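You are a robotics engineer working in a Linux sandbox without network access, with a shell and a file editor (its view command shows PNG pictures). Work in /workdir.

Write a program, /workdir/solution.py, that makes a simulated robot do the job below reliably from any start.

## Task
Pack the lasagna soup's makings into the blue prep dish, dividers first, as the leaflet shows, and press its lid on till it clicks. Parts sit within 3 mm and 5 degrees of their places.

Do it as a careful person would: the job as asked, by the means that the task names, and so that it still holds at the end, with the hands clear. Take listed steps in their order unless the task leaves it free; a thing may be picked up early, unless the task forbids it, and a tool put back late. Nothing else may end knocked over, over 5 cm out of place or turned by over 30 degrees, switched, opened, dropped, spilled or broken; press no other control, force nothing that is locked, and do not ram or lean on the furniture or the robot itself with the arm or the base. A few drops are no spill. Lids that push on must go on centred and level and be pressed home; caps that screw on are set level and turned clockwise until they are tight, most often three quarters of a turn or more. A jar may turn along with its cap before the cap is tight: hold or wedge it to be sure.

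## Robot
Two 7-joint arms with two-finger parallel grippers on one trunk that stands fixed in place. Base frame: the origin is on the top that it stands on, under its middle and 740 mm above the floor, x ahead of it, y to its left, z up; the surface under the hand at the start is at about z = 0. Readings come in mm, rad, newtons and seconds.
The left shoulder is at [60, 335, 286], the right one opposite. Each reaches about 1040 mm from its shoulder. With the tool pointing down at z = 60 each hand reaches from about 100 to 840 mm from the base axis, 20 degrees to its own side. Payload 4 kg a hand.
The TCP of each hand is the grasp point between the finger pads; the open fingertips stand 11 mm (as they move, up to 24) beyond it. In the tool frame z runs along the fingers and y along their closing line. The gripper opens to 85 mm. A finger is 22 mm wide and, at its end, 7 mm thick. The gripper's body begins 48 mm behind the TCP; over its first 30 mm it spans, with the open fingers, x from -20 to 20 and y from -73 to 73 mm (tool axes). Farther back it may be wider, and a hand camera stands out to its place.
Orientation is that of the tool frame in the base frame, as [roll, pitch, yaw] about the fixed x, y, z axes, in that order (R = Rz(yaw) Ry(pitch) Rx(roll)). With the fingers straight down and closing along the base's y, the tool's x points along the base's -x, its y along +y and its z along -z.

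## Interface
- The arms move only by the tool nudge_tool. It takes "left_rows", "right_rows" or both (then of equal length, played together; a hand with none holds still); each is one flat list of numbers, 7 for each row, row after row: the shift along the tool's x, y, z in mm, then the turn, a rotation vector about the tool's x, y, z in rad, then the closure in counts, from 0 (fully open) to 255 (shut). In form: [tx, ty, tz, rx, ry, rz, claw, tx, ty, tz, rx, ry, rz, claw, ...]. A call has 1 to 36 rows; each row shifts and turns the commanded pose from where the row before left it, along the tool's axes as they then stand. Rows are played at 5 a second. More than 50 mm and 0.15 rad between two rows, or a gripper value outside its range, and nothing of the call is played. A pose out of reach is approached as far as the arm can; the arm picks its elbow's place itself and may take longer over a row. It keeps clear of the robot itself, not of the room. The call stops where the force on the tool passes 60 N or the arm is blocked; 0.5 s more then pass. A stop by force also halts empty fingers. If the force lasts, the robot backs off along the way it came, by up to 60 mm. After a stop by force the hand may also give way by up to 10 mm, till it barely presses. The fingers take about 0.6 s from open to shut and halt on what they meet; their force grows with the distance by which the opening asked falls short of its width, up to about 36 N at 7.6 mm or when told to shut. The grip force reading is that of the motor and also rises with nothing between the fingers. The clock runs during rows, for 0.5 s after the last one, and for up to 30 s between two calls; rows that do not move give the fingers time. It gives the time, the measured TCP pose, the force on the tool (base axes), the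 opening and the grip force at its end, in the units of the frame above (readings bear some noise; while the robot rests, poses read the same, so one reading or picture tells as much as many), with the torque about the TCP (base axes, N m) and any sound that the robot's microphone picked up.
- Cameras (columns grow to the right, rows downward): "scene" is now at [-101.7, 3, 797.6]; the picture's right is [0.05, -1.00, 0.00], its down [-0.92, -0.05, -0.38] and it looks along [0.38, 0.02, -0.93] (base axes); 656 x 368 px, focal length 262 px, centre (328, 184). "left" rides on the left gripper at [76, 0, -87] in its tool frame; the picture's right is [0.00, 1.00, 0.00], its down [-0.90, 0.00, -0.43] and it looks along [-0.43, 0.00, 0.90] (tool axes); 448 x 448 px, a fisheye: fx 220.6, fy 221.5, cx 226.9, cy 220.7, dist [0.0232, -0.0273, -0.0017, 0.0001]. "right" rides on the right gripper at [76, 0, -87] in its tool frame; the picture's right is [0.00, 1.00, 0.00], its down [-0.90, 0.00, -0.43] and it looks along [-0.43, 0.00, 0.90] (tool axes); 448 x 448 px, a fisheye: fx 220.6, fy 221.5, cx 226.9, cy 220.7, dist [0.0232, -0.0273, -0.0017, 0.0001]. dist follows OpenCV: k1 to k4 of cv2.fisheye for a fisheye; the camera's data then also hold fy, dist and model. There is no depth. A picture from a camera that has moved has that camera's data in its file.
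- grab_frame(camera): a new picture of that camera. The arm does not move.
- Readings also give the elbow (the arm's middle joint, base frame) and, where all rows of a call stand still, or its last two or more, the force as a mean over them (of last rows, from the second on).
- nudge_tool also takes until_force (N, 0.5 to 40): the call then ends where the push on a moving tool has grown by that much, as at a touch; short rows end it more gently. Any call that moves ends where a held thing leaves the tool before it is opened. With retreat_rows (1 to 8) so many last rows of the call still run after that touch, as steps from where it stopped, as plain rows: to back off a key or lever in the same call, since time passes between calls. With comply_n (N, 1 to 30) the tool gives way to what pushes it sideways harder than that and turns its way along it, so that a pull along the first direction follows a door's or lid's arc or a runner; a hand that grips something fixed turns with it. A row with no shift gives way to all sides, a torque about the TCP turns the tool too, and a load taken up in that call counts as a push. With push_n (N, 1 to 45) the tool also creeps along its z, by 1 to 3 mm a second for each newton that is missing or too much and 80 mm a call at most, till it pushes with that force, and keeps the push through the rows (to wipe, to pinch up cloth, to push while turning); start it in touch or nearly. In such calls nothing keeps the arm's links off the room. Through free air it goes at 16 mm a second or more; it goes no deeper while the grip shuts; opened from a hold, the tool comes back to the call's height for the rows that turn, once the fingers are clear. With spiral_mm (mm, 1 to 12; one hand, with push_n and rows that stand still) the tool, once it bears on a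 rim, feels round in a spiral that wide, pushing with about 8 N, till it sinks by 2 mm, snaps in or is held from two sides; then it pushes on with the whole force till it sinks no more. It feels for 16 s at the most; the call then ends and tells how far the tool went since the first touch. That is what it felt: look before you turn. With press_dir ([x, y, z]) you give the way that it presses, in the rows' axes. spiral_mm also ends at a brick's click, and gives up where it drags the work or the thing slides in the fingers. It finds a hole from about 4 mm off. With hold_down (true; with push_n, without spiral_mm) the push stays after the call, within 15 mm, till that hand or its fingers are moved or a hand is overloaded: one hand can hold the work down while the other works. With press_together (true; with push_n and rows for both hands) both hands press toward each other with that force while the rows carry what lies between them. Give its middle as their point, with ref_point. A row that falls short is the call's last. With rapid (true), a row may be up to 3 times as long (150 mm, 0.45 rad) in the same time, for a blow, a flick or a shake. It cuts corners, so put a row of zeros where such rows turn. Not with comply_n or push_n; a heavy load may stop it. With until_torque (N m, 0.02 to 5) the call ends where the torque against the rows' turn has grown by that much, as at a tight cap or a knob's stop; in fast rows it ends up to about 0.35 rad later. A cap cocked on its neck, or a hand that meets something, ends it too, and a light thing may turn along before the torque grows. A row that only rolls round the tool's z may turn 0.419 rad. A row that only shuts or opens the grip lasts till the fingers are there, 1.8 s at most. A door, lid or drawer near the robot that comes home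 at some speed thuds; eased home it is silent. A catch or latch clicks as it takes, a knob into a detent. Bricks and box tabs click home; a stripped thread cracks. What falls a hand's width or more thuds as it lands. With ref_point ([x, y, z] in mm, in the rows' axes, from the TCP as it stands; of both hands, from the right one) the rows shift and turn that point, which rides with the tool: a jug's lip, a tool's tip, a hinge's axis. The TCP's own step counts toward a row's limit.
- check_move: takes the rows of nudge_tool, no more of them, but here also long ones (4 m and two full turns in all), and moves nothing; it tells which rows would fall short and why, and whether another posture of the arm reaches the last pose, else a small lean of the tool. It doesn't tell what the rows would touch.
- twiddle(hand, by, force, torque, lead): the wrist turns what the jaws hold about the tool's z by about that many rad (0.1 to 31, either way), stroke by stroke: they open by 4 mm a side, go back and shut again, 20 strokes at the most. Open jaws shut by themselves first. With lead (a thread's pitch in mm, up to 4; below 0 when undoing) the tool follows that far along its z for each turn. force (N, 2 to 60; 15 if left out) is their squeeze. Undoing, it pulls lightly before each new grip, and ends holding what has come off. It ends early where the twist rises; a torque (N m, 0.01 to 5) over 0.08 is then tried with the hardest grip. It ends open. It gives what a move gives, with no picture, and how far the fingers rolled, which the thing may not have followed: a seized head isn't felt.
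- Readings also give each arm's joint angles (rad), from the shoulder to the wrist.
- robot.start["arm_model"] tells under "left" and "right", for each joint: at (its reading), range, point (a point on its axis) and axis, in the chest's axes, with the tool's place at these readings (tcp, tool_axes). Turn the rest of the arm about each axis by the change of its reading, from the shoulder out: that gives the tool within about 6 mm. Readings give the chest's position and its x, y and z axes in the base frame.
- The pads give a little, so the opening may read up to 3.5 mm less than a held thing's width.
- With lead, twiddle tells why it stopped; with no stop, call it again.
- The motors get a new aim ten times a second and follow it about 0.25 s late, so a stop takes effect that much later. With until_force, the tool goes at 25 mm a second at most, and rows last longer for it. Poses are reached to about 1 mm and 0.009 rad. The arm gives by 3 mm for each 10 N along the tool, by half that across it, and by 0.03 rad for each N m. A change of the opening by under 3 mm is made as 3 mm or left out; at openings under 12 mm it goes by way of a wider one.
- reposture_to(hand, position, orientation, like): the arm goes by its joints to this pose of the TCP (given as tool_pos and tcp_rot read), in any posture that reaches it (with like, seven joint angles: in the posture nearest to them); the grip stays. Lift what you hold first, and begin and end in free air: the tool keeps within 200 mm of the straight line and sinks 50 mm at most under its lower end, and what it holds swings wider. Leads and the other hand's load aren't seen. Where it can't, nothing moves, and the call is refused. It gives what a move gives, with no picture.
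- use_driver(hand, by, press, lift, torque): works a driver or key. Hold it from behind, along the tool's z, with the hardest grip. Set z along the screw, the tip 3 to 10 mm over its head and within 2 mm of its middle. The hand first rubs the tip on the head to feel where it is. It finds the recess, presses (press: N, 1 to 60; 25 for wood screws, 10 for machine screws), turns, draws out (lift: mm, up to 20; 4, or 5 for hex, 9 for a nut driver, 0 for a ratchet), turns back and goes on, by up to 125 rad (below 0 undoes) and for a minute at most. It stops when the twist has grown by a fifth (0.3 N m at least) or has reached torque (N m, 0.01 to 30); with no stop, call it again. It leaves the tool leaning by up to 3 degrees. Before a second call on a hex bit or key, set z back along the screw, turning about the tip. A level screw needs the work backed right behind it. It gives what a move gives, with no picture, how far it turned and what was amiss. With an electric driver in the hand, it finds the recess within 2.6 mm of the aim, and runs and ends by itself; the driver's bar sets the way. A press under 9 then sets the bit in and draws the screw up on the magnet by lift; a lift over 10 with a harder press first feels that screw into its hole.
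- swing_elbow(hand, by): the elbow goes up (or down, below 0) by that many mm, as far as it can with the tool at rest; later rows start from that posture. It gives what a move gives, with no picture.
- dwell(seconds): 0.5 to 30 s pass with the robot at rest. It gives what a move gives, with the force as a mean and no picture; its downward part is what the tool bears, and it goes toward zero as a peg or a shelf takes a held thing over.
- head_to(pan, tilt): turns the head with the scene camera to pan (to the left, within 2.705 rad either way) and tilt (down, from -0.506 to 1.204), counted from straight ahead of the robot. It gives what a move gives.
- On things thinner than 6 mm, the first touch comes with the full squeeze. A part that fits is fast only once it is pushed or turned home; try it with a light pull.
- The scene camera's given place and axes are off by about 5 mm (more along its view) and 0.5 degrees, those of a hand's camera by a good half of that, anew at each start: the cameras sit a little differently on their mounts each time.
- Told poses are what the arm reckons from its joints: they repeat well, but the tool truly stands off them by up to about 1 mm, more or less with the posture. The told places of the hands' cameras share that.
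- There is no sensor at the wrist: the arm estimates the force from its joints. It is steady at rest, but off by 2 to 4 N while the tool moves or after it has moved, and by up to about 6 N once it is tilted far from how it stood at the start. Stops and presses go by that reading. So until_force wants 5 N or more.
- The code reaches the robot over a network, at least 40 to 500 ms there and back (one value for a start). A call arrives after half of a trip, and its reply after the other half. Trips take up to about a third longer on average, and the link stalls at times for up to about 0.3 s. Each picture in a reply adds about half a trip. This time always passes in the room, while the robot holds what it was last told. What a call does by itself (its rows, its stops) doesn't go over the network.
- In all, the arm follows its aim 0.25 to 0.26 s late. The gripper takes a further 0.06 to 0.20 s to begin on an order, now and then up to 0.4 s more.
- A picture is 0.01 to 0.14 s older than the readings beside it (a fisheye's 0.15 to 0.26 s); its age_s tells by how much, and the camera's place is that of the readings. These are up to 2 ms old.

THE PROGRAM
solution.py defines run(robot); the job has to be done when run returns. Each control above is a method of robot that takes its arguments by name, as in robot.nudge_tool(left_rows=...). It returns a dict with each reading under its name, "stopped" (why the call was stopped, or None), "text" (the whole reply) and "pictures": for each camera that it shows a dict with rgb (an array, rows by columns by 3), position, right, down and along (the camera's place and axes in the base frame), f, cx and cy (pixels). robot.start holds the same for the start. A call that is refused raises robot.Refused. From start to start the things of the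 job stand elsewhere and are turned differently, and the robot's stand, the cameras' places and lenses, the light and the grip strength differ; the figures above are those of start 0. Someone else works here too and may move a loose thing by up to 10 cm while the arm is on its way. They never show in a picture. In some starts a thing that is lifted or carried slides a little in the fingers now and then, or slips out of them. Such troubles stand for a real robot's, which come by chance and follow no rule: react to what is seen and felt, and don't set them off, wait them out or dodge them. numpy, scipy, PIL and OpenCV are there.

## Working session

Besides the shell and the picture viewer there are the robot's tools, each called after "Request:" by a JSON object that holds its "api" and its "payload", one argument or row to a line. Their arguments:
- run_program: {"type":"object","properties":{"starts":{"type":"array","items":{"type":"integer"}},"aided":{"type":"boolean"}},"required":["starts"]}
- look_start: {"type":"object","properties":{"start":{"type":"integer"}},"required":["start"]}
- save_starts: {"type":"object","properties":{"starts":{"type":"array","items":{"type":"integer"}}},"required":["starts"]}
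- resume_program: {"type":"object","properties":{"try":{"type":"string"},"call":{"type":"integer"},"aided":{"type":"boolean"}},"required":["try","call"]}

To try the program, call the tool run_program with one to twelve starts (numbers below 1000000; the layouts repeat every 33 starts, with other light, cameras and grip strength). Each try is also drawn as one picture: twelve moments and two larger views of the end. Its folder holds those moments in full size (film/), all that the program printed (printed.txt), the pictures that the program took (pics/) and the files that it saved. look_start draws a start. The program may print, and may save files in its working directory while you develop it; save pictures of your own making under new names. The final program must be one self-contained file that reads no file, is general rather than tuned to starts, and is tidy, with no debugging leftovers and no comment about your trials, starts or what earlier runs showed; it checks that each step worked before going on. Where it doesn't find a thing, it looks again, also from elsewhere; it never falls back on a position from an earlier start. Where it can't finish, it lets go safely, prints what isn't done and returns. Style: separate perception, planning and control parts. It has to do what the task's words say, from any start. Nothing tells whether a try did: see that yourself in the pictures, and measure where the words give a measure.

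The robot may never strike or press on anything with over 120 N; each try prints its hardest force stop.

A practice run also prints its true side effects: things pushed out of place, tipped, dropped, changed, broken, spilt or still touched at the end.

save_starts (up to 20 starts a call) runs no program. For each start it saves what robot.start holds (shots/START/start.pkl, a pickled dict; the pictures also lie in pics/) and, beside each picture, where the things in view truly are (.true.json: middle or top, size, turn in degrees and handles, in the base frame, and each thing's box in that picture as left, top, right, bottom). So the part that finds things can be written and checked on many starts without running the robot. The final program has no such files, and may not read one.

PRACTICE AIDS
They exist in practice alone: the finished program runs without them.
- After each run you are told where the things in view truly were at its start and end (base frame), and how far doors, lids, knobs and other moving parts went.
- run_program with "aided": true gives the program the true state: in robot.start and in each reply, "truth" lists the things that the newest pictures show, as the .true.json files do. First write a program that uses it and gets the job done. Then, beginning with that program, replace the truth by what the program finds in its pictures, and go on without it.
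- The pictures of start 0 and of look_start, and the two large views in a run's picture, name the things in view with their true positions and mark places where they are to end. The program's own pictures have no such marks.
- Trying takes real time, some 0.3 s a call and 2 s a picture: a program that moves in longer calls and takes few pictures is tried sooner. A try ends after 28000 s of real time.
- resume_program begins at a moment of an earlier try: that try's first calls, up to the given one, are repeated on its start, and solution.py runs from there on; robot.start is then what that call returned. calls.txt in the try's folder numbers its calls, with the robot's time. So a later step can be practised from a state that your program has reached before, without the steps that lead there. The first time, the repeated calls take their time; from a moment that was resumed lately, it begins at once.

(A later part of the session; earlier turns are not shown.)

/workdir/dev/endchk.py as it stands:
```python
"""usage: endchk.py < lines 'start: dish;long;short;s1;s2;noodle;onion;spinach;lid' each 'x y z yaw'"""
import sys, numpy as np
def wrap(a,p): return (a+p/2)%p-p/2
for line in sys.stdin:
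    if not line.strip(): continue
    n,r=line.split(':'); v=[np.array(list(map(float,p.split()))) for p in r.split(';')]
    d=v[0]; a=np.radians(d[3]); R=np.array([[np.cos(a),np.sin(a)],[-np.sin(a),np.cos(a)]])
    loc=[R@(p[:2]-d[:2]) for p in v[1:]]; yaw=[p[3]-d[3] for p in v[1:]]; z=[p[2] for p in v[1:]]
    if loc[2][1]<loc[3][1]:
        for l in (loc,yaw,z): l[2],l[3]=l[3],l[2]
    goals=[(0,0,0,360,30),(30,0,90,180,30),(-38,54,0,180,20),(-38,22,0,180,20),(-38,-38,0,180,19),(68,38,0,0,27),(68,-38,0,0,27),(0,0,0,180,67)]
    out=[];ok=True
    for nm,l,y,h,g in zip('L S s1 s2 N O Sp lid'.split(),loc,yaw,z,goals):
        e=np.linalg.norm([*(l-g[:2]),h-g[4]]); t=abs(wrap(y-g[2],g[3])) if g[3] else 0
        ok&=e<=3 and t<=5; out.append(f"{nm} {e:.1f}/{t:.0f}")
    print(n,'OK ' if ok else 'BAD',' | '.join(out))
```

Request:
{"api": "run_program", "payload": {
  "starts": [400,403,406,409,412,415,418,421,424,427,430,434],
  "aided": false
}}

```text
start 400: the program ran to its end; ended at 432 s after 273 calls; force stops 0; side effects: none; picture: runs/052_start400/film.png
truly, at the start (base frame, mm): prep dish middle [306.0, 160.0, 29.0], turned 178.0 degrees; long divider middle [246.0, -202.0, 30.0], turned -105.0 degrees; short divider middle [199.0, -189.0, 30.0], turned -105.0 degrees; browned sausage middle [324.0, 459.0, 19.0], turned -107.0 degrees; browned sausage middle [371.0, 442.0, 19.0], turned -112.0 degrees; lasagna noodle bundle middle [81.0, 462.0, 13.0], turned 47.0 degrees; onion tub middle [80.0, 217.0, 21.0], turned 79.0 degrees; spinach tub middle [194.0, 321.0, 21.0], turned -73.0 degrees; dish lid middle [415.0, -222.0, 17.0], turned -102.0 degrees; leaflet middle [657.0, 73.0, 133.0], turned -91.0 degrees; divider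 holder middle [222.0, -195.0, 10.0], turned -105.0 degrees; oblong plate middle [348.0, 450.0, 6.0], turned -110.0 degrees
truly, at the end (base frame, mm): prep dish middle [309.0, 160.0, 29.0], turned 178.0 degrees; long divider middle [309.0, 160.0, 30.0], turned 178.0 degrees; short divider middle [279.0, 161.0, 30.0], turned -92.0 degrees; browned sausage middle [345.0, 136.0, 20.0], turned 178.0 degrees; browned sausage middle [344.0, 105.0, 20.0], turned 178.0 degrees; lasagna noodle bundle middle [348.0, 197.0, 19.0], turned -3.0 degrees; onion tub middle [238.0, 125.0, 27.0], turned 61.0 degrees; spinach tub middle [242.0, 201.0, 27.0], turned -85.0 degrees; dish lid middle [309.0, 160.0, 67.0], turned -2.0 degrees; oblong plate middle [348.0, 450.0, 6.0], turned -110.0 degrees; leaflet middle [657.0, 73.0, 133.0], turned -91.0 degrees; divider holder middle [222.0, -195.0, 10.0], turned -105.0 degrees
lid: the right arm was stopped on its way
All is packed and the lid is on.

start 403: the program ran to its end; ended at 353 s after 236 calls; force stops 0; side effects: none; picture: runs/052_start403/film.png
truly, at the start (base frame, mm): prep dish middle [372.0, -66.0, 29.0], turned -75.0 degrees; long divider middle [294.0, -331.0, 30.0], turned -101.0 degrees; short divider middle [247.0, -322.0, 30.0], turned -101.0 degrees; browned sausage middle [339.0, 208.0, 19.0], turned -74.0 degrees; browned sausage middle [388.0, 219.0, 19.0], turned -79.0 degrees; lasagna noodle bundle middle [164.0, -57.0, 13.0], turned 103.0 degrees; onion tub middle [137.0, 141.0, 21.0], turned 94.0 degrees; spinach tub middle [189.0, 60.0, 21.0], turned 23.0 degrees; dish lid middle [485.0, -435.0, 17.0], turned 18.0 degrees; leaflet middle [703.0, -23.0, 133.0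], turned -90.0 degrees; divider holder middle [270.0, -326.0, 10.0], turned -101.0 degrees; oblong plate middle [363.0, 213.0, 6.0], turned -77.0 degrees
truly, at the end (base frame, mm): prep dish middle [372.0, -66.0, 29.0], turned -75.0 degrees; long divider middle [372.0, -65.0, 30.0], turned -75.0 degrees; short divider middle [380.0, -95.0, 30.0], turned -165.0 degrees; browned sausage middle [383.0, -24.0, 20.0], turned -75.0 degrees; browned sausage middle [416.0, -17.0, 20.0], turned -75.0 degrees; lasagna noodle bundle middle [326.0, -38.0, 19.0], turned 105.0 degrees; onion tub middle [427.0, -122.0, 27.0], turned 4.0 degrees; spinach tub middle [353.0, -140.0, 27.0], turned 2.0 degrees; dish lid middle [372.0, -66.0, 67.0], turned 105.0 degrees; divider holder middle [270.0, -326.0, 10.0], turned -101.0 degrees; oblong plate middle [363.0, 213.0, 6.0], turned -77.0 degrees; leaflet middle [703.0, -23.0, 133.0], turned -90.0 degrees
All is packed and the lid is on.

start 406: the program ran to its end; ended at 445 s after 249 calls; force stops 0; side effects: none; picture: runs/052_start406/film.png
truly, at the start (base frame, mm): prep dish middle [522.0, 2.0, 29.0], turned 169.0 degrees; long divider middle [269.0, 168.0, 30.0], turned -171.0 degrees; short divider middle [262.0, 215.0, 30.0], turned -171.0 degrees; browned sausage middle [778.0, -6.0, 19.0], turned 156.0 degrees; browned sausage middle [756.0, -51.0, 19.0], turned 151.0 degrees; lasagna noodle bundle middle [763.0, 225.0, 13.0], turned -52.0 degrees; onion tub middle [625.0, 177.0, 21.0], turned -36.0 degrees; spinach tub middle [504.0, 160.0, 21.0], turned -142.0 degrees; dish lid middle [232.0, -15.0, 17.0], turned -103.0 degrees; leaflet middle [663.0, -291.0, 133.0], turned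 179.0 degrees; divider holder middle [265.0, 192.0, 10.0], turned -171.0 degrees; oblong plate middle [767.0, -29.0, 6.0], turned 153.0 degrees
truly, at the end (base frame, mm): prep dish middle [522.0, 3.0, 29.0], turned 169.0 degrees; long divider middle [522.0, 3.0, 30.0], turned 169.0 degrees; short divider middle [493.0, 9.0, 30.0], turned 79.0 degrees; browned sausage middle [556.0, -26.0, 20.0], turned 170.0 degrees; browned sausage middle [550.0, -57.0, 20.0], turned 169.0 degrees; lasagna noodle bundle middle [567.0, 34.0, 19.0], turned -11.0 degrees; onion tub middle [449.0, -21.0, 27.0], turned -119.0 degrees; spinach tub middle [462.0, 53.0, 27.0], turned 162.0 degrees; dish lid middle [522.0, 3.0, 67.0], turned -11.0 degrees; oblong plate middle [767.0, -29.0, 6.0], turned 153.0 degrees; leaflet middle [663.0, -291.0, 133.0], turned 179.0 degrees; divider holder middle [265.0, 192.0, 10.0], turned -171.0 degrees
All is packed and the lid is on.

start 409: the program ran to its end; ended at 372 s after 219 calls; force stops 0; side effects: none; picture: runs/052_start409/film.png
truly, at the start (base frame, mm): prep dish middle [325.0, -51.0, 29.0], turned -67.0 degrees; long divider middle [228.0, -318.0, 30.0], turned -126.0 degrees; short divider middle [190.0, -290.0, 30.0], turned -126.0 degrees; browned sausage middle [483.0, 284.0, 19.0], turned -54.0 degrees; browned sausage middle [525.0, 311.0, 19.0], turned -59.0 degrees; lasagna noodle bundle middle [276.0, 267.0, 13.0], turned -177.0 degrees; onion tub middle [369.0, 137.0, 21.0], turned -160.0 degrees; spinach tub middle [502.0, 137.0, 21.0], turned -78.0 degrees; dish lid middle [410.0, -369.0, 17.0], turned -97.0 degrees; oblong plate middle [504.0, 298.0, 6.0], turned -57.0 degrees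; leaflet middle [668.0, -67.0, 133.0], turned -91.0 degrees; divider holder middle [209.0, -304.0, 10.0], turned -126.0 degrees
truly, at the end (base frame, mm): prep dish middle [326.0, -51.0, 29.0], turned -67.0 degrees; long divider middle [326.0, -51.0, 30.0], turned -67.0 degrees; short divider middle [338.0, -79.0, 30.0], turned -157.0 degrees; browned sausage middle [361.0, 4.0, 20.0], turned -67.0 degrees; browned sausage middle [331.0, -8.0, 20.0], turned -67.0 degrees; lasagna noodle bundle middle [276.0, -30.0, 19.0], turned 113.0 degrees; onion tub middle [387.0, -100.0, 27.0], turned 173.0 degrees; spinach tub middle [317.0, -127.0, 27.0], turned -35.0 degrees; dish lid middle [326.0, -51.0, 67.0], turned -67.0 degrees; divider holder middle [209.0, -304.0, 10.0], turned -126.0 degrees; leaflet middle [668.0, -67.0, 133.0], turned -91.0 degrees; oblong plate middle [504.0, 298.0, 6.0], turned -57.0 degrees
All is packed and the lid is on.

start 412: the program ran to its end; ended at 544 s after 306 calls; force stops 0; side effects: none; picture: runs/052_start412/film.png
truly, at the start (base frame, mm): prep dish middle [300.0, 157.0, 29.0], turned 166.0 degrees; long divider middle [171.0, -115.0, 30.0], turned -91.0 degrees; short divider middle [123.0, -115.0, 30.0], turned -91.0 degrees; browned sausage middle [408.0, 423.0, 19.0], turned -67.0 degrees; browned sausage middle [455.0, 440.0, 19.0], turned -72.0 degrees; lasagna noodle bundle middle [-1.0, 169.0, 13.0], turned 84.0 degrees; onion tub middle [120.0, 175.0, 21.0], turned 153.0 degrees; spinach tub middle [283.0, 316.0, 21.0], turned -52.0 degrees; dish lid middle [299.0, -184.0, 17.0], turned 89.0 degrees; leaflet middle [603.0, 92.0, 133.0], turned -89.0 degrees; oblong plate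 middle [431.0, 432.0, 6.0], turned -70.0 degrees; divider holder middle [147.0, -115.0, 10.0], turned -91.0 degrees
truly, at the end (base frame, mm): prep dish middle [302.0, 157.0, 29.0], turned 166.0 degrees; long divider middle [302.0, 157.0, 30.0], turned 166.0 degrees; short divider middle [273.0, 164.0, 30.0], turned -104.0 degrees; browned sausage middle [326.0, 94.0, 20.0], turned 166.0 degrees; browned sausage middle [333.0, 126.0, 20.0], turned 166.0 degrees; lasagna noodle bundle middle [348.0, 185.0, 19.0], turned -14.0 degrees; onion tub middle [226.0, 137.0, 27.0], turned 124.0 degrees; spinach tub middle [244.0, 210.0, 27.0], turned -76.0 degrees; dish lid middle [302.0, 157.0, 67.0], turned 166.0 degrees; leaflet middle [603.0, 92.0, 133.0], turned -89.0 degrees; oblong plate middle [431.0, 432.0, 6.0], turned -70.0 degrees; divider holder middle [147.0, -115.0, 10.0], turned -90.0 degrees
short divider: it is not in the fingers
short divider: there was no room for the fingers
short divider: it is not in the fingers
All is packed and the lid is on.

start 415: the program ran to its end; ended at 379 s after 234 calls; force stops 0; side effects: none; picture: runs/052_start415/film.png
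truly, at the start (base frame, mm): prep dish middle [371.0, -88.0, 29.0], turned -80.0 degrees; long divider middle [197.0, -329.0, 30.0], turned -89.0 degrees; short divider middle [149.0, -330.0, 30.0], turned -89.0 degrees; browned sausage middle [474.0, 277.0, 19.0], turned -78.0 degrees; browned sausage middle [523.0, 285.0, 19.0], turned -83.0 degrees; lasagna noodle bundle middle [185.0, -71.0, 13.0], turned -70.0 degrees; onion tub middle [406.0, 433.0, 21.0], turned 122.0 degrees; spinach tub middle [416.0, 98.0, 21.0], turned -5.0 degrees; dish lid middle [401.0, -410.0, 17.0], turned 36.0 degrees; leaflet middle [655.0, -41.0, 133.0], turned -89.0 degrees; oblong plate middle [499.0, 281.0, 6.0], turned -81.0 degrees; divider holder middle [173.0, -329.0, 10.0], turned -89.0 degrees
truly, at the end (base frame, mm): prep dish middle [372.0, -90.0, 29.0], turned -80.0 degrees; long divider middle [372.0, -90.0, 30.0], turned -80.0 degrees; short divider middle [377.0, -119.0, 30.0], turned -170.0 degrees; browned sausage middle [419.0, -44.0, 20.0], turned -80.0 degrees; browned sausage middle [387.0, -50.0, 20.0], turned -80.0 degrees; lasagna noodle bundle middle [327.0, -59.0, 19.0], turned -80.0 degrees; onion tub middle [421.0, -150.0, 27.0], turned 119.0 degrees; spinach tub middle [347.0, -163.0, 27.0], turned -130.0 degrees; dish lid middle [372.0, -90.0, 67.0], turned 100.0 degrees; leaflet middle [655.0, -41.0, 133.0], turned -89.0 degrees; divider holder middle [173.0, -329.0, 10.0], turned -89.0 degrees; oblong plate middle [499.0, 281.0, 6.0], turned -81.0 degrees
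All is packed and the lid is on.

start 418: the program ran to its end; ended at 339 s after 222 calls; force stops 0; side effects: none; picture: runs/052_start418/film.png
truly, at the start (base frame, mm): prep dish middle [411.0, 114.0, 29.0], turned -93.0 degrees; long divider middle [166.0, -160.0, 30.0], turned -97.0 degrees; short divider middle [118.0, -154.0, 30.0], turned -97.0 degrees; browned sausage middle [428.0, 434.0, 19.0], turned -98.0 degrees; browned sausage middle [477.0, 424.0, 19.0], turned -103.0 degrees; lasagna noodle bundle middle [216.0, 503.0, 13.0], turned -23.0 degrees; onion tub middle [277.0, 206.0, 21.0], turned -9.0 degrees; spinach tub middle [175.0, 374.0, 21.0], turned -110.0 degrees; dish lid middle [338.0, -175.0, 17.0], turned 104.0 degrees; leaflet middle [660.0, 67.0, 133.0], turned -85.0 degrees; oblong plate middle [452.0, 429.0, 6.0], turned -101.0 degrees
truly, at the end (base frame, mm): prep dish middle [411.0, 115.0, 29.0], turned -93.0 degrees; long divider middle [411.0, 114.0, 30.0], turned -93.0 degrees; short divider middle [408.0, 84.0, 30.0], turned -3.0 degrees; browned sausage middle [468.0, 149.0, 20.0], turned -94.0 degrees; browned sausage middle [436.0, 152.0, 20.0], turned -93.0 degrees; lasagna noodle bundle middle [374.0, 155.0, 19.0], turned -94.0 degrees; onion tub middle [445.0, 45.0, 27.0], turned -147.0 degrees; spinach tub middle [370.0, 49.0, 27.0], turned -127.0 degrees; dish lid middle [411.0, 115.0, 67.0], turned 87.0 degrees; leaflet middle [660.0, 67.0, 133.0], turned -85.0 degrees; oblong plate middle [452.0, 429.0, 6.0], turned -101.0 degrees; divider holder middle [142.0, -157.0, 10.0], turned -97.0 degrees
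All is packed and the lid is on.

start 421: the program ran to its end; ended at 383 s after 236 calls; force stops 0; side effects: none; picture: runs/052_start421/film.png
truly, at the start (base frame, mm): prep dish middle [380.0, -22.0, 29.0], turned -85.0 degrees; long divider middle [263.0, -407.0, 30.0], turned -122.0 degrees; short divider middle [222.0, -382.0, 30.0], turned -122.0 degrees; browned sausage middle [486.0, 239.0, 19.0], turned -83.0 degrees; browned sausage middle [536.0, 242.0, 19.0], turned -88.0 degrees; lasagna noodle bundle middle [228.0, 176.0, 13.0], turned 101.0 degrees; onion tub middle [229.0, -144.0, 21.0], turned -118.0 degrees; spinach tub middle [178.0, -44.0, 21.0], turned -112.0 degrees; dish lid middle [445.0, -460.0, 17.0], turned 88.0 degrees; divider holder middle [243.0, -395.0, 10.0], turned -122.0 degrees; leaflet middle [697.0, -160.0, 133.0], turned -88.0 degrees; oblong plate middle [511.0, 241.0, 6.0], turned -86.0 degrees
truly, at the end (base frame, mm): prep dish middle [380.0, -20.0, 29.0], turned -85.0 degrees; long divider middle [380.0, -19.0, 30.0], turned -85.0 degrees; short divider middle [383.0, -50.0, 30.0], turned -175.0 degrees; browned sausage middle [431.0, 23.0, 20.0], turned -85.0 degrees; browned sausage middle [399.0, 19.0, 20.0], turned -85.0 degrees; lasagna noodle bundle middle [339.0, 15.0, 19.0], turned 95.0 degrees; onion tub middle [423.0, -85.0, 27.0], turned -98.0 degrees; spinach tub middle [349.0, -92.0, 27.0], turned -32.0 degrees; dish lid middle [380.0, -20.0, 67.0], turned 95.0 degrees; oblong plate middle [511.0, 241.0, 6.0], turned -86.0 degrees; leaflet middle [697.0, -160.0, 133.0], turned -88.0 degrees; divider holder middle [243.0, -395.0, 10.0], turned -122.0 degrees
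All is packed and the lid is on.

start 424: the program ran to its end; ended at 697 s after 414 calls; force stops 0; side effects: none; picture: runs/052_start424/film.png
truly, at the start (base frame, mm): prep dish middle [215.0, 143.0, 29.0], turned 23.0 degrees; long divider middle [224.0, -199.0, 30.0], turned -121.0 degrees; short divider middle [183.0, -174.0, 30.0], turned -121.0 degrees; browned sausage middle [383.0, 407.0, 19.0], turned -103.0 degrees; browned sausage middle [432.0, 393.0, 19.0], turned -108.0 degrees; lasagna noodle bundle middle [226.0, 444.0, 13.0], turned 82.0 degrees; onion tub middle [416.0, 236.0, 21.0], turned -12.0 degrees; spinach tub middle [278.0, -51.0, 21.0], turned 86.0 degrees; dish lid middle [491.0, -337.0, 17.0], turned -127.0 degrees; leaflet middle [711.0, 45.0, 133.0], turned -89.0 degrees; oblong plate middle [408.0, 400.0, 6.0], turned -106.0 degrees; divider holder middle [204.0, -187.0, 10.0], turned -121.0 degrees
truly, at the end (base frame, mm): prep dish middle [214.0, 142.0, 29.0], turned 23.0 degrees; long divider middle [214.0, 142.0, 30.0], turned 23.0 degrees; short divider middle [242.0, 154.0, 30.0], turned -67.0 degrees; browned sausage middle [157.0, 177.0, 20.0], turned -157.0 degrees; browned sausage middle [170.0, 147.0, 20.0], turned -157.0 degrees; lasagna noodle bundle middle [193.0, 92.0, 19.0], turned 23.0 degrees; onion tub middle [262.0, 204.0, 27.0], turned -4.0 degrees; spinach tub middle [291.0, 134.0, 27.0], turned 125.0 degrees; dish lid middle [214.0, 142.0, 67.0], turned 23.0 degrees; divider holder middle [239.0, -161.0, 10.0], turned -118.0 degrees; oblong plate middle [408.0, 400.0, 6.0], turned -106.0 degrees
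long divider: the left arm was stopped on its way
long divider: there was no room for the fingers
long divider: it is not in the fingers
long divider: there was no room for the fingers
long divider: no hand gets there
long divider: no hand gets there
All is packed and the lid is on.

start 427: the program ran to its end; ended at 417 s after 231 calls; force stops 0; side effects: none; picture: runs/052_start427/film.png
truly, at the start (base frame, mm): prep dish middle [350.0, -93.0, 29.0], turned 139.0 degrees; long divider middle [241.0, -359.0, 30.0], turned -123.0 degrees; short divider middle [200.0, -333.0, 30.0], turned -123.0 degrees; browned sausage middle [524.0, 219.0, 19.0], turned -70.0 degrees; browned sausage middle [572.0, 234.0, 19.0], turned -75.0 degrees; lasagna noodle bundle middle [172.0, 309.0, 13.0], turned -122.0 degrees; onion tub middle [194.0, 127.0, 21.0], turned -99.0 degrees; spinach tub middle [344.0, 212.0, 21.0], turned -164.0 degrees; dish lid middle [525.0, -531.0, 17.0], turned 112.0 degrees; leaflet middle [606.0, -117.0, 133.0], turned -90.0 degrees; divider holder middle [221.0, -346.0, 10.0], turned -123.0 degrees; oblong plate middle [548.0, 227.0, 6.0], turned -73.0 degrees
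truly, at the end (base frame, mm): prep dish middle [349.0, -93.0, 29.0], turned 139.0 degrees; long divider middle [349.0, -92.0, 30.0], turned 139.0 degrees; short divider middle [326.0, -72.0, 30.0], turned -131.0 degrees; browned sausage middle [342.0, -159.0, 20.0], turned -41.0 degrees; browned sausage middle [364.0, -134.0, 20.0], turned -41.0 degrees; lasagna noodle bundle middle [402.0, -89.0, 19.0], turned 139.0 degrees; onion tub middle [272.0, -76.0, 27.0], turned -126.0 degrees; spinach tub middle [324.0, -19.0, 27.0], turned 140.0 degrees; dish lid middle [349.0, -93.0, 67.0], turned 139.0 degrees; leaflet middle [606.0, -117.0, 133.0], turned -90.0 degrees; divider holder middle [220.0, -346.0, 10.0], turned -123.0 degrees; oblong plate middle [548.0, 227.0, 6.0], turned -73.0 degrees
All is packed and the lid is on.

start 430: the program ran to its end; ended at 541 s after 343 calls; force stops 0; side effects: none; picture: runs/052_start430/film.png
truly, at the start (base frame, mm): prep dish middle [302.0, -6.0, 29.0], turned 147.0 degrees; long divider middle [220.0, -315.0, 30.0], turned -56.0 degrees; short divider middle [180.0, -342.0, 30.0], turned -56.0 degrees; browned sausage middle [448.0, 303.0, 19.0], turned -105.0 degrees; browned sausage middle [495.0, 287.0, 19.0], turned -110.0 degrees; lasagna noodle bundle middle [194.0, 181.0, 13.0], turned -165.0 degrees; onion tub middle [287.0, 313.0, 21.0], turned -45.0 degrees; spinach tub middle [495.0, 105.0, 21.0], turned 161.0 degrees; dish lid middle [387.0, -335.0, 17.0], turned 90.0 degrees; leaflet middle [680.0, -62.0, 133.0], turned -91.0 degrees; divider holder middle [200.0, -329.0, 10.0], turned -56.0 degrees; oblong plate middle [472.0, 295.0, 6.0], turned -108.0 degrees
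truly, at the end (base frame, mm): prep dish middle [303.0, -8.0, 29.0], turned 148.0 degrees; long divider middle [303.0, -8.0, 30.0], turned 148.0 degrees; short divider middle [277.0, 8.0, 30.0], turned -122.0 degrees; browned sausage middle [323.0, -48.0, 20.0], turned 148.0 degrees; browned sausage middle [305.0, -75.0, 20.0], turned 147.0 degrees; lasagna noodle bundle middle [357.0, 3.0, 19.0], turned 147.0 degrees; onion tub middle [225.0, -4.0, 27.0], turned -123.0 degrees; spinach tub middle [267.0, 61.0, 27.0], turned 138.0 degrees; dish lid middle [303.0, -8.0, 67.0], turned 147.0 degrees; divider holder middle [200.0, -329.0, 10.0], turned -56.0 degrees; leaflet middle [680.0, -62.0, 133.0], turned -91.0 degrees; oblong plate middle [472.0, 295.0, 6.0], turned -108.0 degrees
first sausage: the left arm was stopped on its way
second sausage: the left arm was stopped on its way
noodle bundle: it is not in the fingers
All is packed and the lid is on.

start 434: the program ran to its end; ended at 468 s after 262 calls; force stops 0; side effects: none; picture: runs/052_start434/film.png
truly, at the start (base frame, mm): prep dish middle [408.0, -68.0, 29.0], turned -76.0 degrees; long divider middle [176.0, -206.0, 30.0], turned -77.0 degrees; short divider middle [129.0, -217.0, 30.0], turned -77.0 degrees; browned sausage middle [466.0, 272.0, 19.0], turned -83.0 degrees; browned sausage middle [515.0, 275.0, 19.0], turned -88.0 degrees; lasagna noodle bundle middle [227.0, 308.0, 13.0], turned -138.0 degrees; onion tub middle [232.0, -16.0, 21.0], turned 80.0 degrees; spinach tub middle [105.0, 141.0, 21.0], turned 56.0 degrees; dish lid middle [382.0, -376.0, 17.0], turned 115.0 degrees; oblong plate middle [490.0, 273.0, 6.0], turned -86.0 degrees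; leaflet middle [679.0, -98.0, 133.0], turned -80.0 degrees
truly, at the end (base frame, mm): prep dish middle [409.0, -68.0, 29.0], turned -76.0 degrees; long divider middle [408.0, -68.0, 30.0], turned -76.0 degrees; short divider middle [415.0, -97.0, 30.0], turned 14.0 degrees; browned sausage middle [421.0, -25.0, 20.0], turned -76.0 degrees; browned sausage middle [452.0, -17.0, 20.0], turned -76.0 degrees; lasagna noodle bundle middle [363.0, -40.0, 19.0], turned 103.0 degrees; onion tub middle [462.0, -125.0, 27.0], turned -11.0 degrees; spinach tub middle [389.0, -144.0, 27.0], turned -35.0 degrees; dish lid middle [409.0, -68.0, 67.0], turned 104.0 degrees; leaflet middle [679.0, -98.0, 133.0], turned -80.0 degrees; divider holder middle [153.0, -212.0, 10.0], turned -77.0 degrees; oblong plate middle [490.0, 273.0, 6.0], turned -86.0 degrees
second sausage: it is not in the fingers
noodle bundle: it is not in the fingers
All is packed and the lid is on.
```

```bash
cd /workdir; python dev/endchk.py <<'E'
400: 309 160 29 178;309 160 30 178;279 161 30 -92;345 136 20 178;344 105 20 178;348 197 19 -3;238 125 27 61;242 201 27 -85;309 160 67 -2
403: 372 -66 29 -75;372 -65 30 -75;380 -95 30 -165;383 -24 20 -75;416 -17 20 -75;326 -38 19 105;427 -122 27 4;353 -140 27 2;372 -66 67 105
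406: 522 3 29 169;522 3 30 169;493 9 30 79;556 -26 20 170;550 -57 20 169;567 34 19 -11;449 -21 27 -119;462 53 27 162;522 3 67 -11
409: 326 -51 29 -67;326 -51 30 -67;338 -79 30 -157;361 4 20 -67;331 -8 20 -67;276 -30 19 113;387 -100 27 173;317 -127 27 -35;326 -51 67 -67
412: 302 157 29 166;302 157 30 166;273 164 30 -104;326 94 20 166;333 126 20 166;348 185 19 -14;226 137 27 124;244 210 27 -76;302 157 67 166
415: 372 -90 29 -80;372 -90 30 -80;377 -119 30 -170;419 -44 20 -80;387 -50 20 -80;327 -59 19 -80;421 -150 27 119;347 -163 27 -130;372 -90 67 100
418: 411 115 29 -93;411 114 30 -93;408 84 30 -3;468 149 20 -94;436 152 20 -93;374 155 19 -94;445 45 27 -147;370 49 27 -127;411 115 67 87
421: 380 -20 29 -85;380 -19 30 -85;383 -50 30 -175;431 23 20 -85;399 19 20 -85;339 15 19 95;423 -85 27 -98;349 -92 27 -32;380 -20 67 95
424: 214 142 29 23;214 142 30 23;242 154 30 -67;157 177 20 -157;170 147 20 -157;193 92 19 23;262 204 27 -4;291 134 27 125;214 142 67 23
427: 349 -93 29 139;349 -92 30 139;326 -72 30 -131;342 -159 20 -41;364 -134 20 -41;402 -89 19 139;272 -76 27 -126;324 -19 27 140;349 -93 67 139
430: 303 -8 29 148;303 -8 30 148;277 8 30 -122;323 -48 20 148;305 -75 20 147;357 3 19 147;225 -4 27 -123;267 61 27 138;303 -8 67 147
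434: 409 -68 29 -76;408 -68 30 -76;415 -97 30 14;421 -25 20 -76;452 -17 20 -76;363 -40 19 103;462 -125 27 -11;389 -144 27 -35;409 -68 67 104
E
ls runs/052_start424; for s in 400 412 424 430 434; do echo == $s; cat runs/052_start$s/printed.txt; done
```

```text
400 OK  L 0.0/0 | S 0.1/0 | s1 1.1/0 | s2 1.4/0 | N 0.5/1 | O 1.8/0 | Sp 0.7/0 | lid 0.0/0
403 OK  L 1.0/0 | S 0.2/0 | s1 2.4/0 | s2 0.6/0 | N 1.3/0 | O 0.7/0 | Sp 1.5/0 | lid 0.0/0
406 OK  L 0.0/0 | S 0.5/0 | s1 1.0/0 | s2 0.9/1 | N 1.0/0 | O 1.1/0 | Sp 0.6/0 | lid 0.0/0
409 OK  L 0.0/0 | S 0.5/0 | s1 1.1/0 | s2 0.7/0 | N 0.9/0 | O 1.4/0 | Sp 1.6/0 | lid 0.0/0
412 OK  L 0.0/0 | S 0.3/0 | s1 1.4/0 | s2 0.7/0 | N 0.3/0 | O 0.9/0 | Sp 1.3/0 | lid 0.0/0
415 OK  L 0.0/0 | S 0.6/0 | s1 0.9/0 | s2 1.2/0 | N 1.0/0 | O 0.4/0 | Sp 0.8/0 | lid 0.0/0
418 OK  L 1.0/0 | S 1.8/0 | s1 1.6/1 | s2 1.1/0 | N 1.0/1 | O 0.4/0 | Sp 0.5/0 | lid 0.0/0
421 OK  L 1.0/0 | S 0.4/0 | s1 0.7/0 | s2 0.9/0 | N 0.5/0 | O 1.0/0 | Sp 1.3/0 | lid 0.0/0
424 OK  L 0.0/0 | S 0.5/0 | s1 0.9/0 | s2 0.6/0 | N 0.9/0 | O 0.5/0 | Sp 0.6/0 | lid 0.0/0
427 OK  L 1.0/0 | S 1.4/0 | s1 0.4/0 | s2 0.9/0 | N 0.7/0 | O 1.3/0 | Sp 1.6/0 | lid 0.0/0
430 OK  L 0.0/0 | S 0.6/0 | s1 1.9/1 | s2 1.3/0 | N 2.0/1 | O 0.3/0 | Sp 1.7/0 | lid 0.0/1
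434 OK  L 1.0/0 | S 1.3/0 | s1 1.1/0 | s2 0.8/0 | N 0.3/1 | O 0.4/0 | Sp 0.9/0 | lid 0.0/0
calls.txt
film
film.png
pics
printed.txt
solution.py
== 400
lid: the right arm was stopped on its way
All is packed and the lid is on.
== 412
short divider: it is not in the fingers
short divider: there was no room for the fingers
short divider: it is not in the fingers
All is packed and the lid is on.
== 424
long divider: the left arm was stopped on its way
long divider: there was no room for the fingers
long divider: it is not in the fingers
long divider: there was no room for the fingers
long divider: no hand gets there
long divider: no hand gets there
All is packed and the lid is on.
== 430
first sausage: the left arm was stopped on its way
second sausage: the left arm was stopped on its way
noodle bundle: it is not in the fingers
All is packed and the lid is on.
== 434
second sausage: it is not in the fingers
noodle bundle: it is not in the fingers
All is packed and the lid is on.
```

View /workdir/runs/052_start424/film.png

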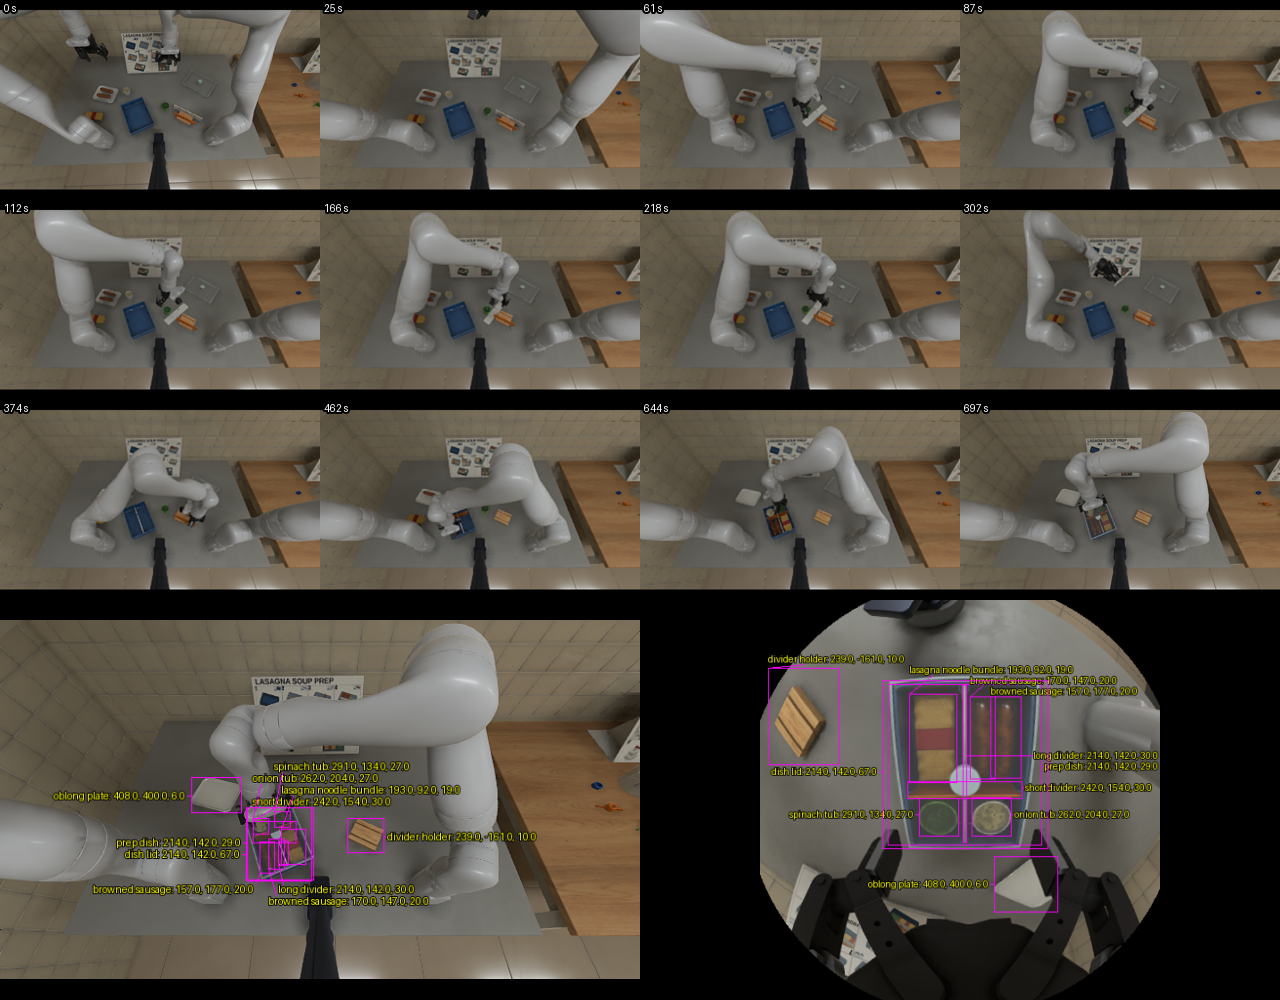

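```bash
cd /workdir; cut -c1-220 runs/052_start424/calls.txt | sed -n 1,75p; grep -n "stopped on its way" src/*.py; ls runs/052_start424/pics | head -60
```

```text
1 3.1 s reposture_to
2 5.7 s reposture_to
3 8.7 s reposture_to
4 9.7 s head_to
5 9.8 s grab_frame
6 17.1 s reposture_to
7 19.9 s reposture_to
8 21.0 s dwell
9 21.0 s grab_frame
10 24.8 s reposture_to
11 27.4 s reposture_to
12 30.7 s reposture_to
13 33.9 s reposture_to
14 35.5 s nudge_tool
15 35.5 s check_move
16 36.6 s dwell
17 36.6 s grab_frame
18 38.5 s nudge_tool
19 42.5 s nudge_tool
20 42.5 s grab_frame
21 44.0 s nudge_tool
22 46.0 s nudge_tool
23 49.0 s reposture_to
24 50.1 s dwell
25 51.2 s nudge_tool
26 52.9 s reposture_to
27 54.7 s nudge_tool
28 55.7 s dwell
29 55.8 s grab_frame
30 57.9 s reposture_to
31 59.0 s dwell
32 59.0 s grab_frame
33 60.8 s reposture_to
34 61.9 s dwell
35 61.9 s grab_frame
36 63.9 s reposture_to
37 65.0 s dwell
38 65.0 s grab_frame
39 70.0 s reposture_to
40 71.2 s nudge_tool
41 72.3 s nudge_tool
42 75.7 s nudge_tool
43 77.0 s nudge_tool
44 78.2 s nudge_tool
45 80.0 s nudge_tool
46 82.3 s nudge_tool
47 87.5 s reposture_to
48 89.2 s nudge_tool
49 90.2 s nudge_tool
50 95.1 s nudge_tool
51 96.5 s nudge_tool
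52 98.4 s nudge_tool
53 100.7 s nudge_tool
54 101.8 s dwell
55 103.6 s reposture_to
56 105.2 s nudge_tool
57 106.2 s dwell
58 106.2 s grab_frame
59 108.4 s reposture_to
60 109.4 s dwell
61 109.5 s grab_frame
62 111.3 s reposture_to
63 112.4 s dwell
64 112.4 s grab_frame
65 114.5 s reposture_to
66 115.5 s dwell
67 115.6 s grab_frame
68 123.3 s reposture_to
69 124.4 s nudge_tool
70 125.7 s nudge_tool
71 129.1 s nudge_tool
72 130.3 s nudge_tool
73 131.6 s nudge_tool
74 132.9 s nudge_tool
75 134.2 s nudge_tool
src/g_control.py:118:            raise Setback(f"the {hand} arm was stopped on its way")
000_left.json
000_left.png
000_right.json
000_right.png
000_scene.json
000_scene.png
006_scene.json
006_scene.png
011_right.json
011_right.png
022_left.json
022_left.png
026_left.json
026_left.png
037_left.json
037_left.png
040_left.json
040_left.png
044_left.json
044_left.png
047_left.json
047_left.png
074_left.json
074_left.png
077_left.json
077_left.png
081_left.json
081_left.png
084_left.json
084_left.png
104_left.json
104_left.png
107_left.json
107_left.png
110_left.json
110_left.png
114_left.json
114_left.png
137_left.json
137_left.png
140_left.json
140_left.png
143_left.json
143_left.png
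146_left.json
146_left.png
161_left.json
161_left.png
164_left.json
164_left.png
167_left.json
167_left.png
171_left.json
171_left.png
184_left.json
184_left.png
187_left.json
187_left.png
191_left.json
191_left.png
```

```bash
cd /workdir; cat src/g_control.py
```

```text
# ======================================================================================================
# Control
# ======================================================================================================

TOUCH, FIRM = 10.0, 16.0  # newtons


class Setback(Exception):
    """A step did not work out, but another try may."""


class Moved(Setback):
    """A thing is not where it was seen."""


class Unfinished(Exception):
    """The job cannot go on."""


class Body:
    """Drives the robot and keeps its latest readings."""

    def __init__(self, robot):
        self.robot, self.readings, self.heard = robot, robot.start, ""
        chest = pose_of(robot.start["chest position"], rotvec_of(np.array(robot.start["chest axes"]).T))
        self.arms = {hand: Arm(robot.start["arm_model"][hand], chest) for hand in HANDS}
        self.aim = {hand: self.tool(hand) for hand in HANDS}
        self.opening = {hand: min(self.gap(hand), OPEN) for hand in HANDS}

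    def tool(self, hand):
        turn = Rotation.from_euler("xyz", self.readings[f"{hand}_tcp_rot"]).as_rotvec()
        return pose_of(self.readings[f"{hand}_tool_pos"], turn)

    def posture(self, hand):
        return np.array(self.readings[f"{hand}_joint angles"])

    def gap(self, hand):
        return self.readings[f"{hand}_finger_gap"]

    def picture(self, camera):
        return self.robot.grab_frame(camera=camera)["pictures"][camera]

    def note(self, readings):
        """Keep a call's readings; tells whether the call ran to its end."""
        self.readings = readings
        self.heard += str(readings.get("heard") or "")
        return not readings["stopped"] and not any("out of reach" in key for key in readings)

    def snapped(self):
        """Whether something was heard to snap home, and not to pop out after that."""
        return self.heard.rfind("snap") > self.heard.rfind("pop")

    def turn_head(self, pan, tilt):
        self.note(self.robot.head_to(pan=pan, tilt=tilt))

    def rows(self, hand, target, step):
        """Rows along the straight line from the commanded pose to the target, and one to come to rest."""
        start, claw = self.aim[hand], 255 - 3 * self.opening[hand]
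        shift, turn = (target - start)[:3, 3], rotvec_of(inverse(start) @ target)
        count = int(np.clip(np.ceil(max(np.linalg.norm(shift) / step, np.linalg.norm(turn) / 0.1)), 1, 35))
        rows = [[*(start[:3, :3] @ rotation(turn * k / count)).T @ shift / count, *turn / count, claw]
                for k in range(count)] + [[0, 0, 0, 0, 0, 0, claw]]
        return {f"{hand}_rows": [float(value) for row in rows for value in row]}

    def still(self, hand, count):
        return {f"{hand}_rows": [0, 0, 0, 0, 0, 0, float(255 - 3 * self.opening[hand])] * count}

    def can_reach(self, hand, target):
        return not any("fall short" in key for key in self.robot.check_move(**self.rows(hand, target, 10)))

    def line(self, hand, target, step=20.0, **options):
        """Move the tool straight to a pose; tells whether it got there."""
        done = self.note(self.robot.nudge_tool(**self.rows(hand, target, step), **options))
        distance, angle = apart(self.tool(hand), target)
        pressed = np.linalg.norm(self.readings[f"{hand}_contact_force"]) > 6
        self.aim[hand] = target if done and (pressed or distance < 1.6 and angle < 0.015) else self.tool(hand)
        return done

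    def feel(self, hand, target, force=TOUCH):
        """Move towards a pose till something is touched. The force is only estimated, so a touch has to repeat."""
        last = None
        for _ in range(5):
            if self.line(hand, target, 5.0, until_force=force):
                return True
            if last is not None and apart(self.tool(hand), last)[0] < 2:
                break
            last = self.tool(hand)
        return False

    def press(self, hand, force):
        """Bear straight down with a force for a while, then ease off, though not so far that the hand pulls."""
        down = (self.aim[hand][:3, :3].T @ -Z).tolist()
        for push, count in ((force, 12), (FIRM, 5)):
            self.note(self.robot.nudge_tool(**self.still(hand, count), push_n=push, press_dir=down))
        self.aim[hand] = self.tool(hand)

    def rise(self, hand, height):
        if self.aim[hand][2, 3] < height - 1:
            self.line(hand, at_height(self.aim[hand], height), 14.0)

    def grip(self, hand, opening):
        if opening != self.opening[hand]:
            self.opening[hand] = opening
            self.note(self.robot.nudge_tool(**self.still(hand, 2)))

    def swing(self, hand, posture):
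        """Go to a posture by the joints; False where the robot refuses."""
        pose = self.arms[hand].forward(posture)[0][0]
        try:
            done = self.note(self.robot.reposture_to(
                hand=hand, position=pose[:3, 3].tolist(), like=posture.tolist(),
                orientation=Rotation.from_matrix(pose[:3, :3]).as_euler("xyz").tolist()))
        except self.robot.Refused:
            return False
        self.aim[hand] = pose if done else self.tool(hand)
        if not done:
            raise Setback(f"the {hand} arm was stopped on its way")
        return True

    def settle(self):
        self.note(self.robot.dwell(seconds=0.5))
```

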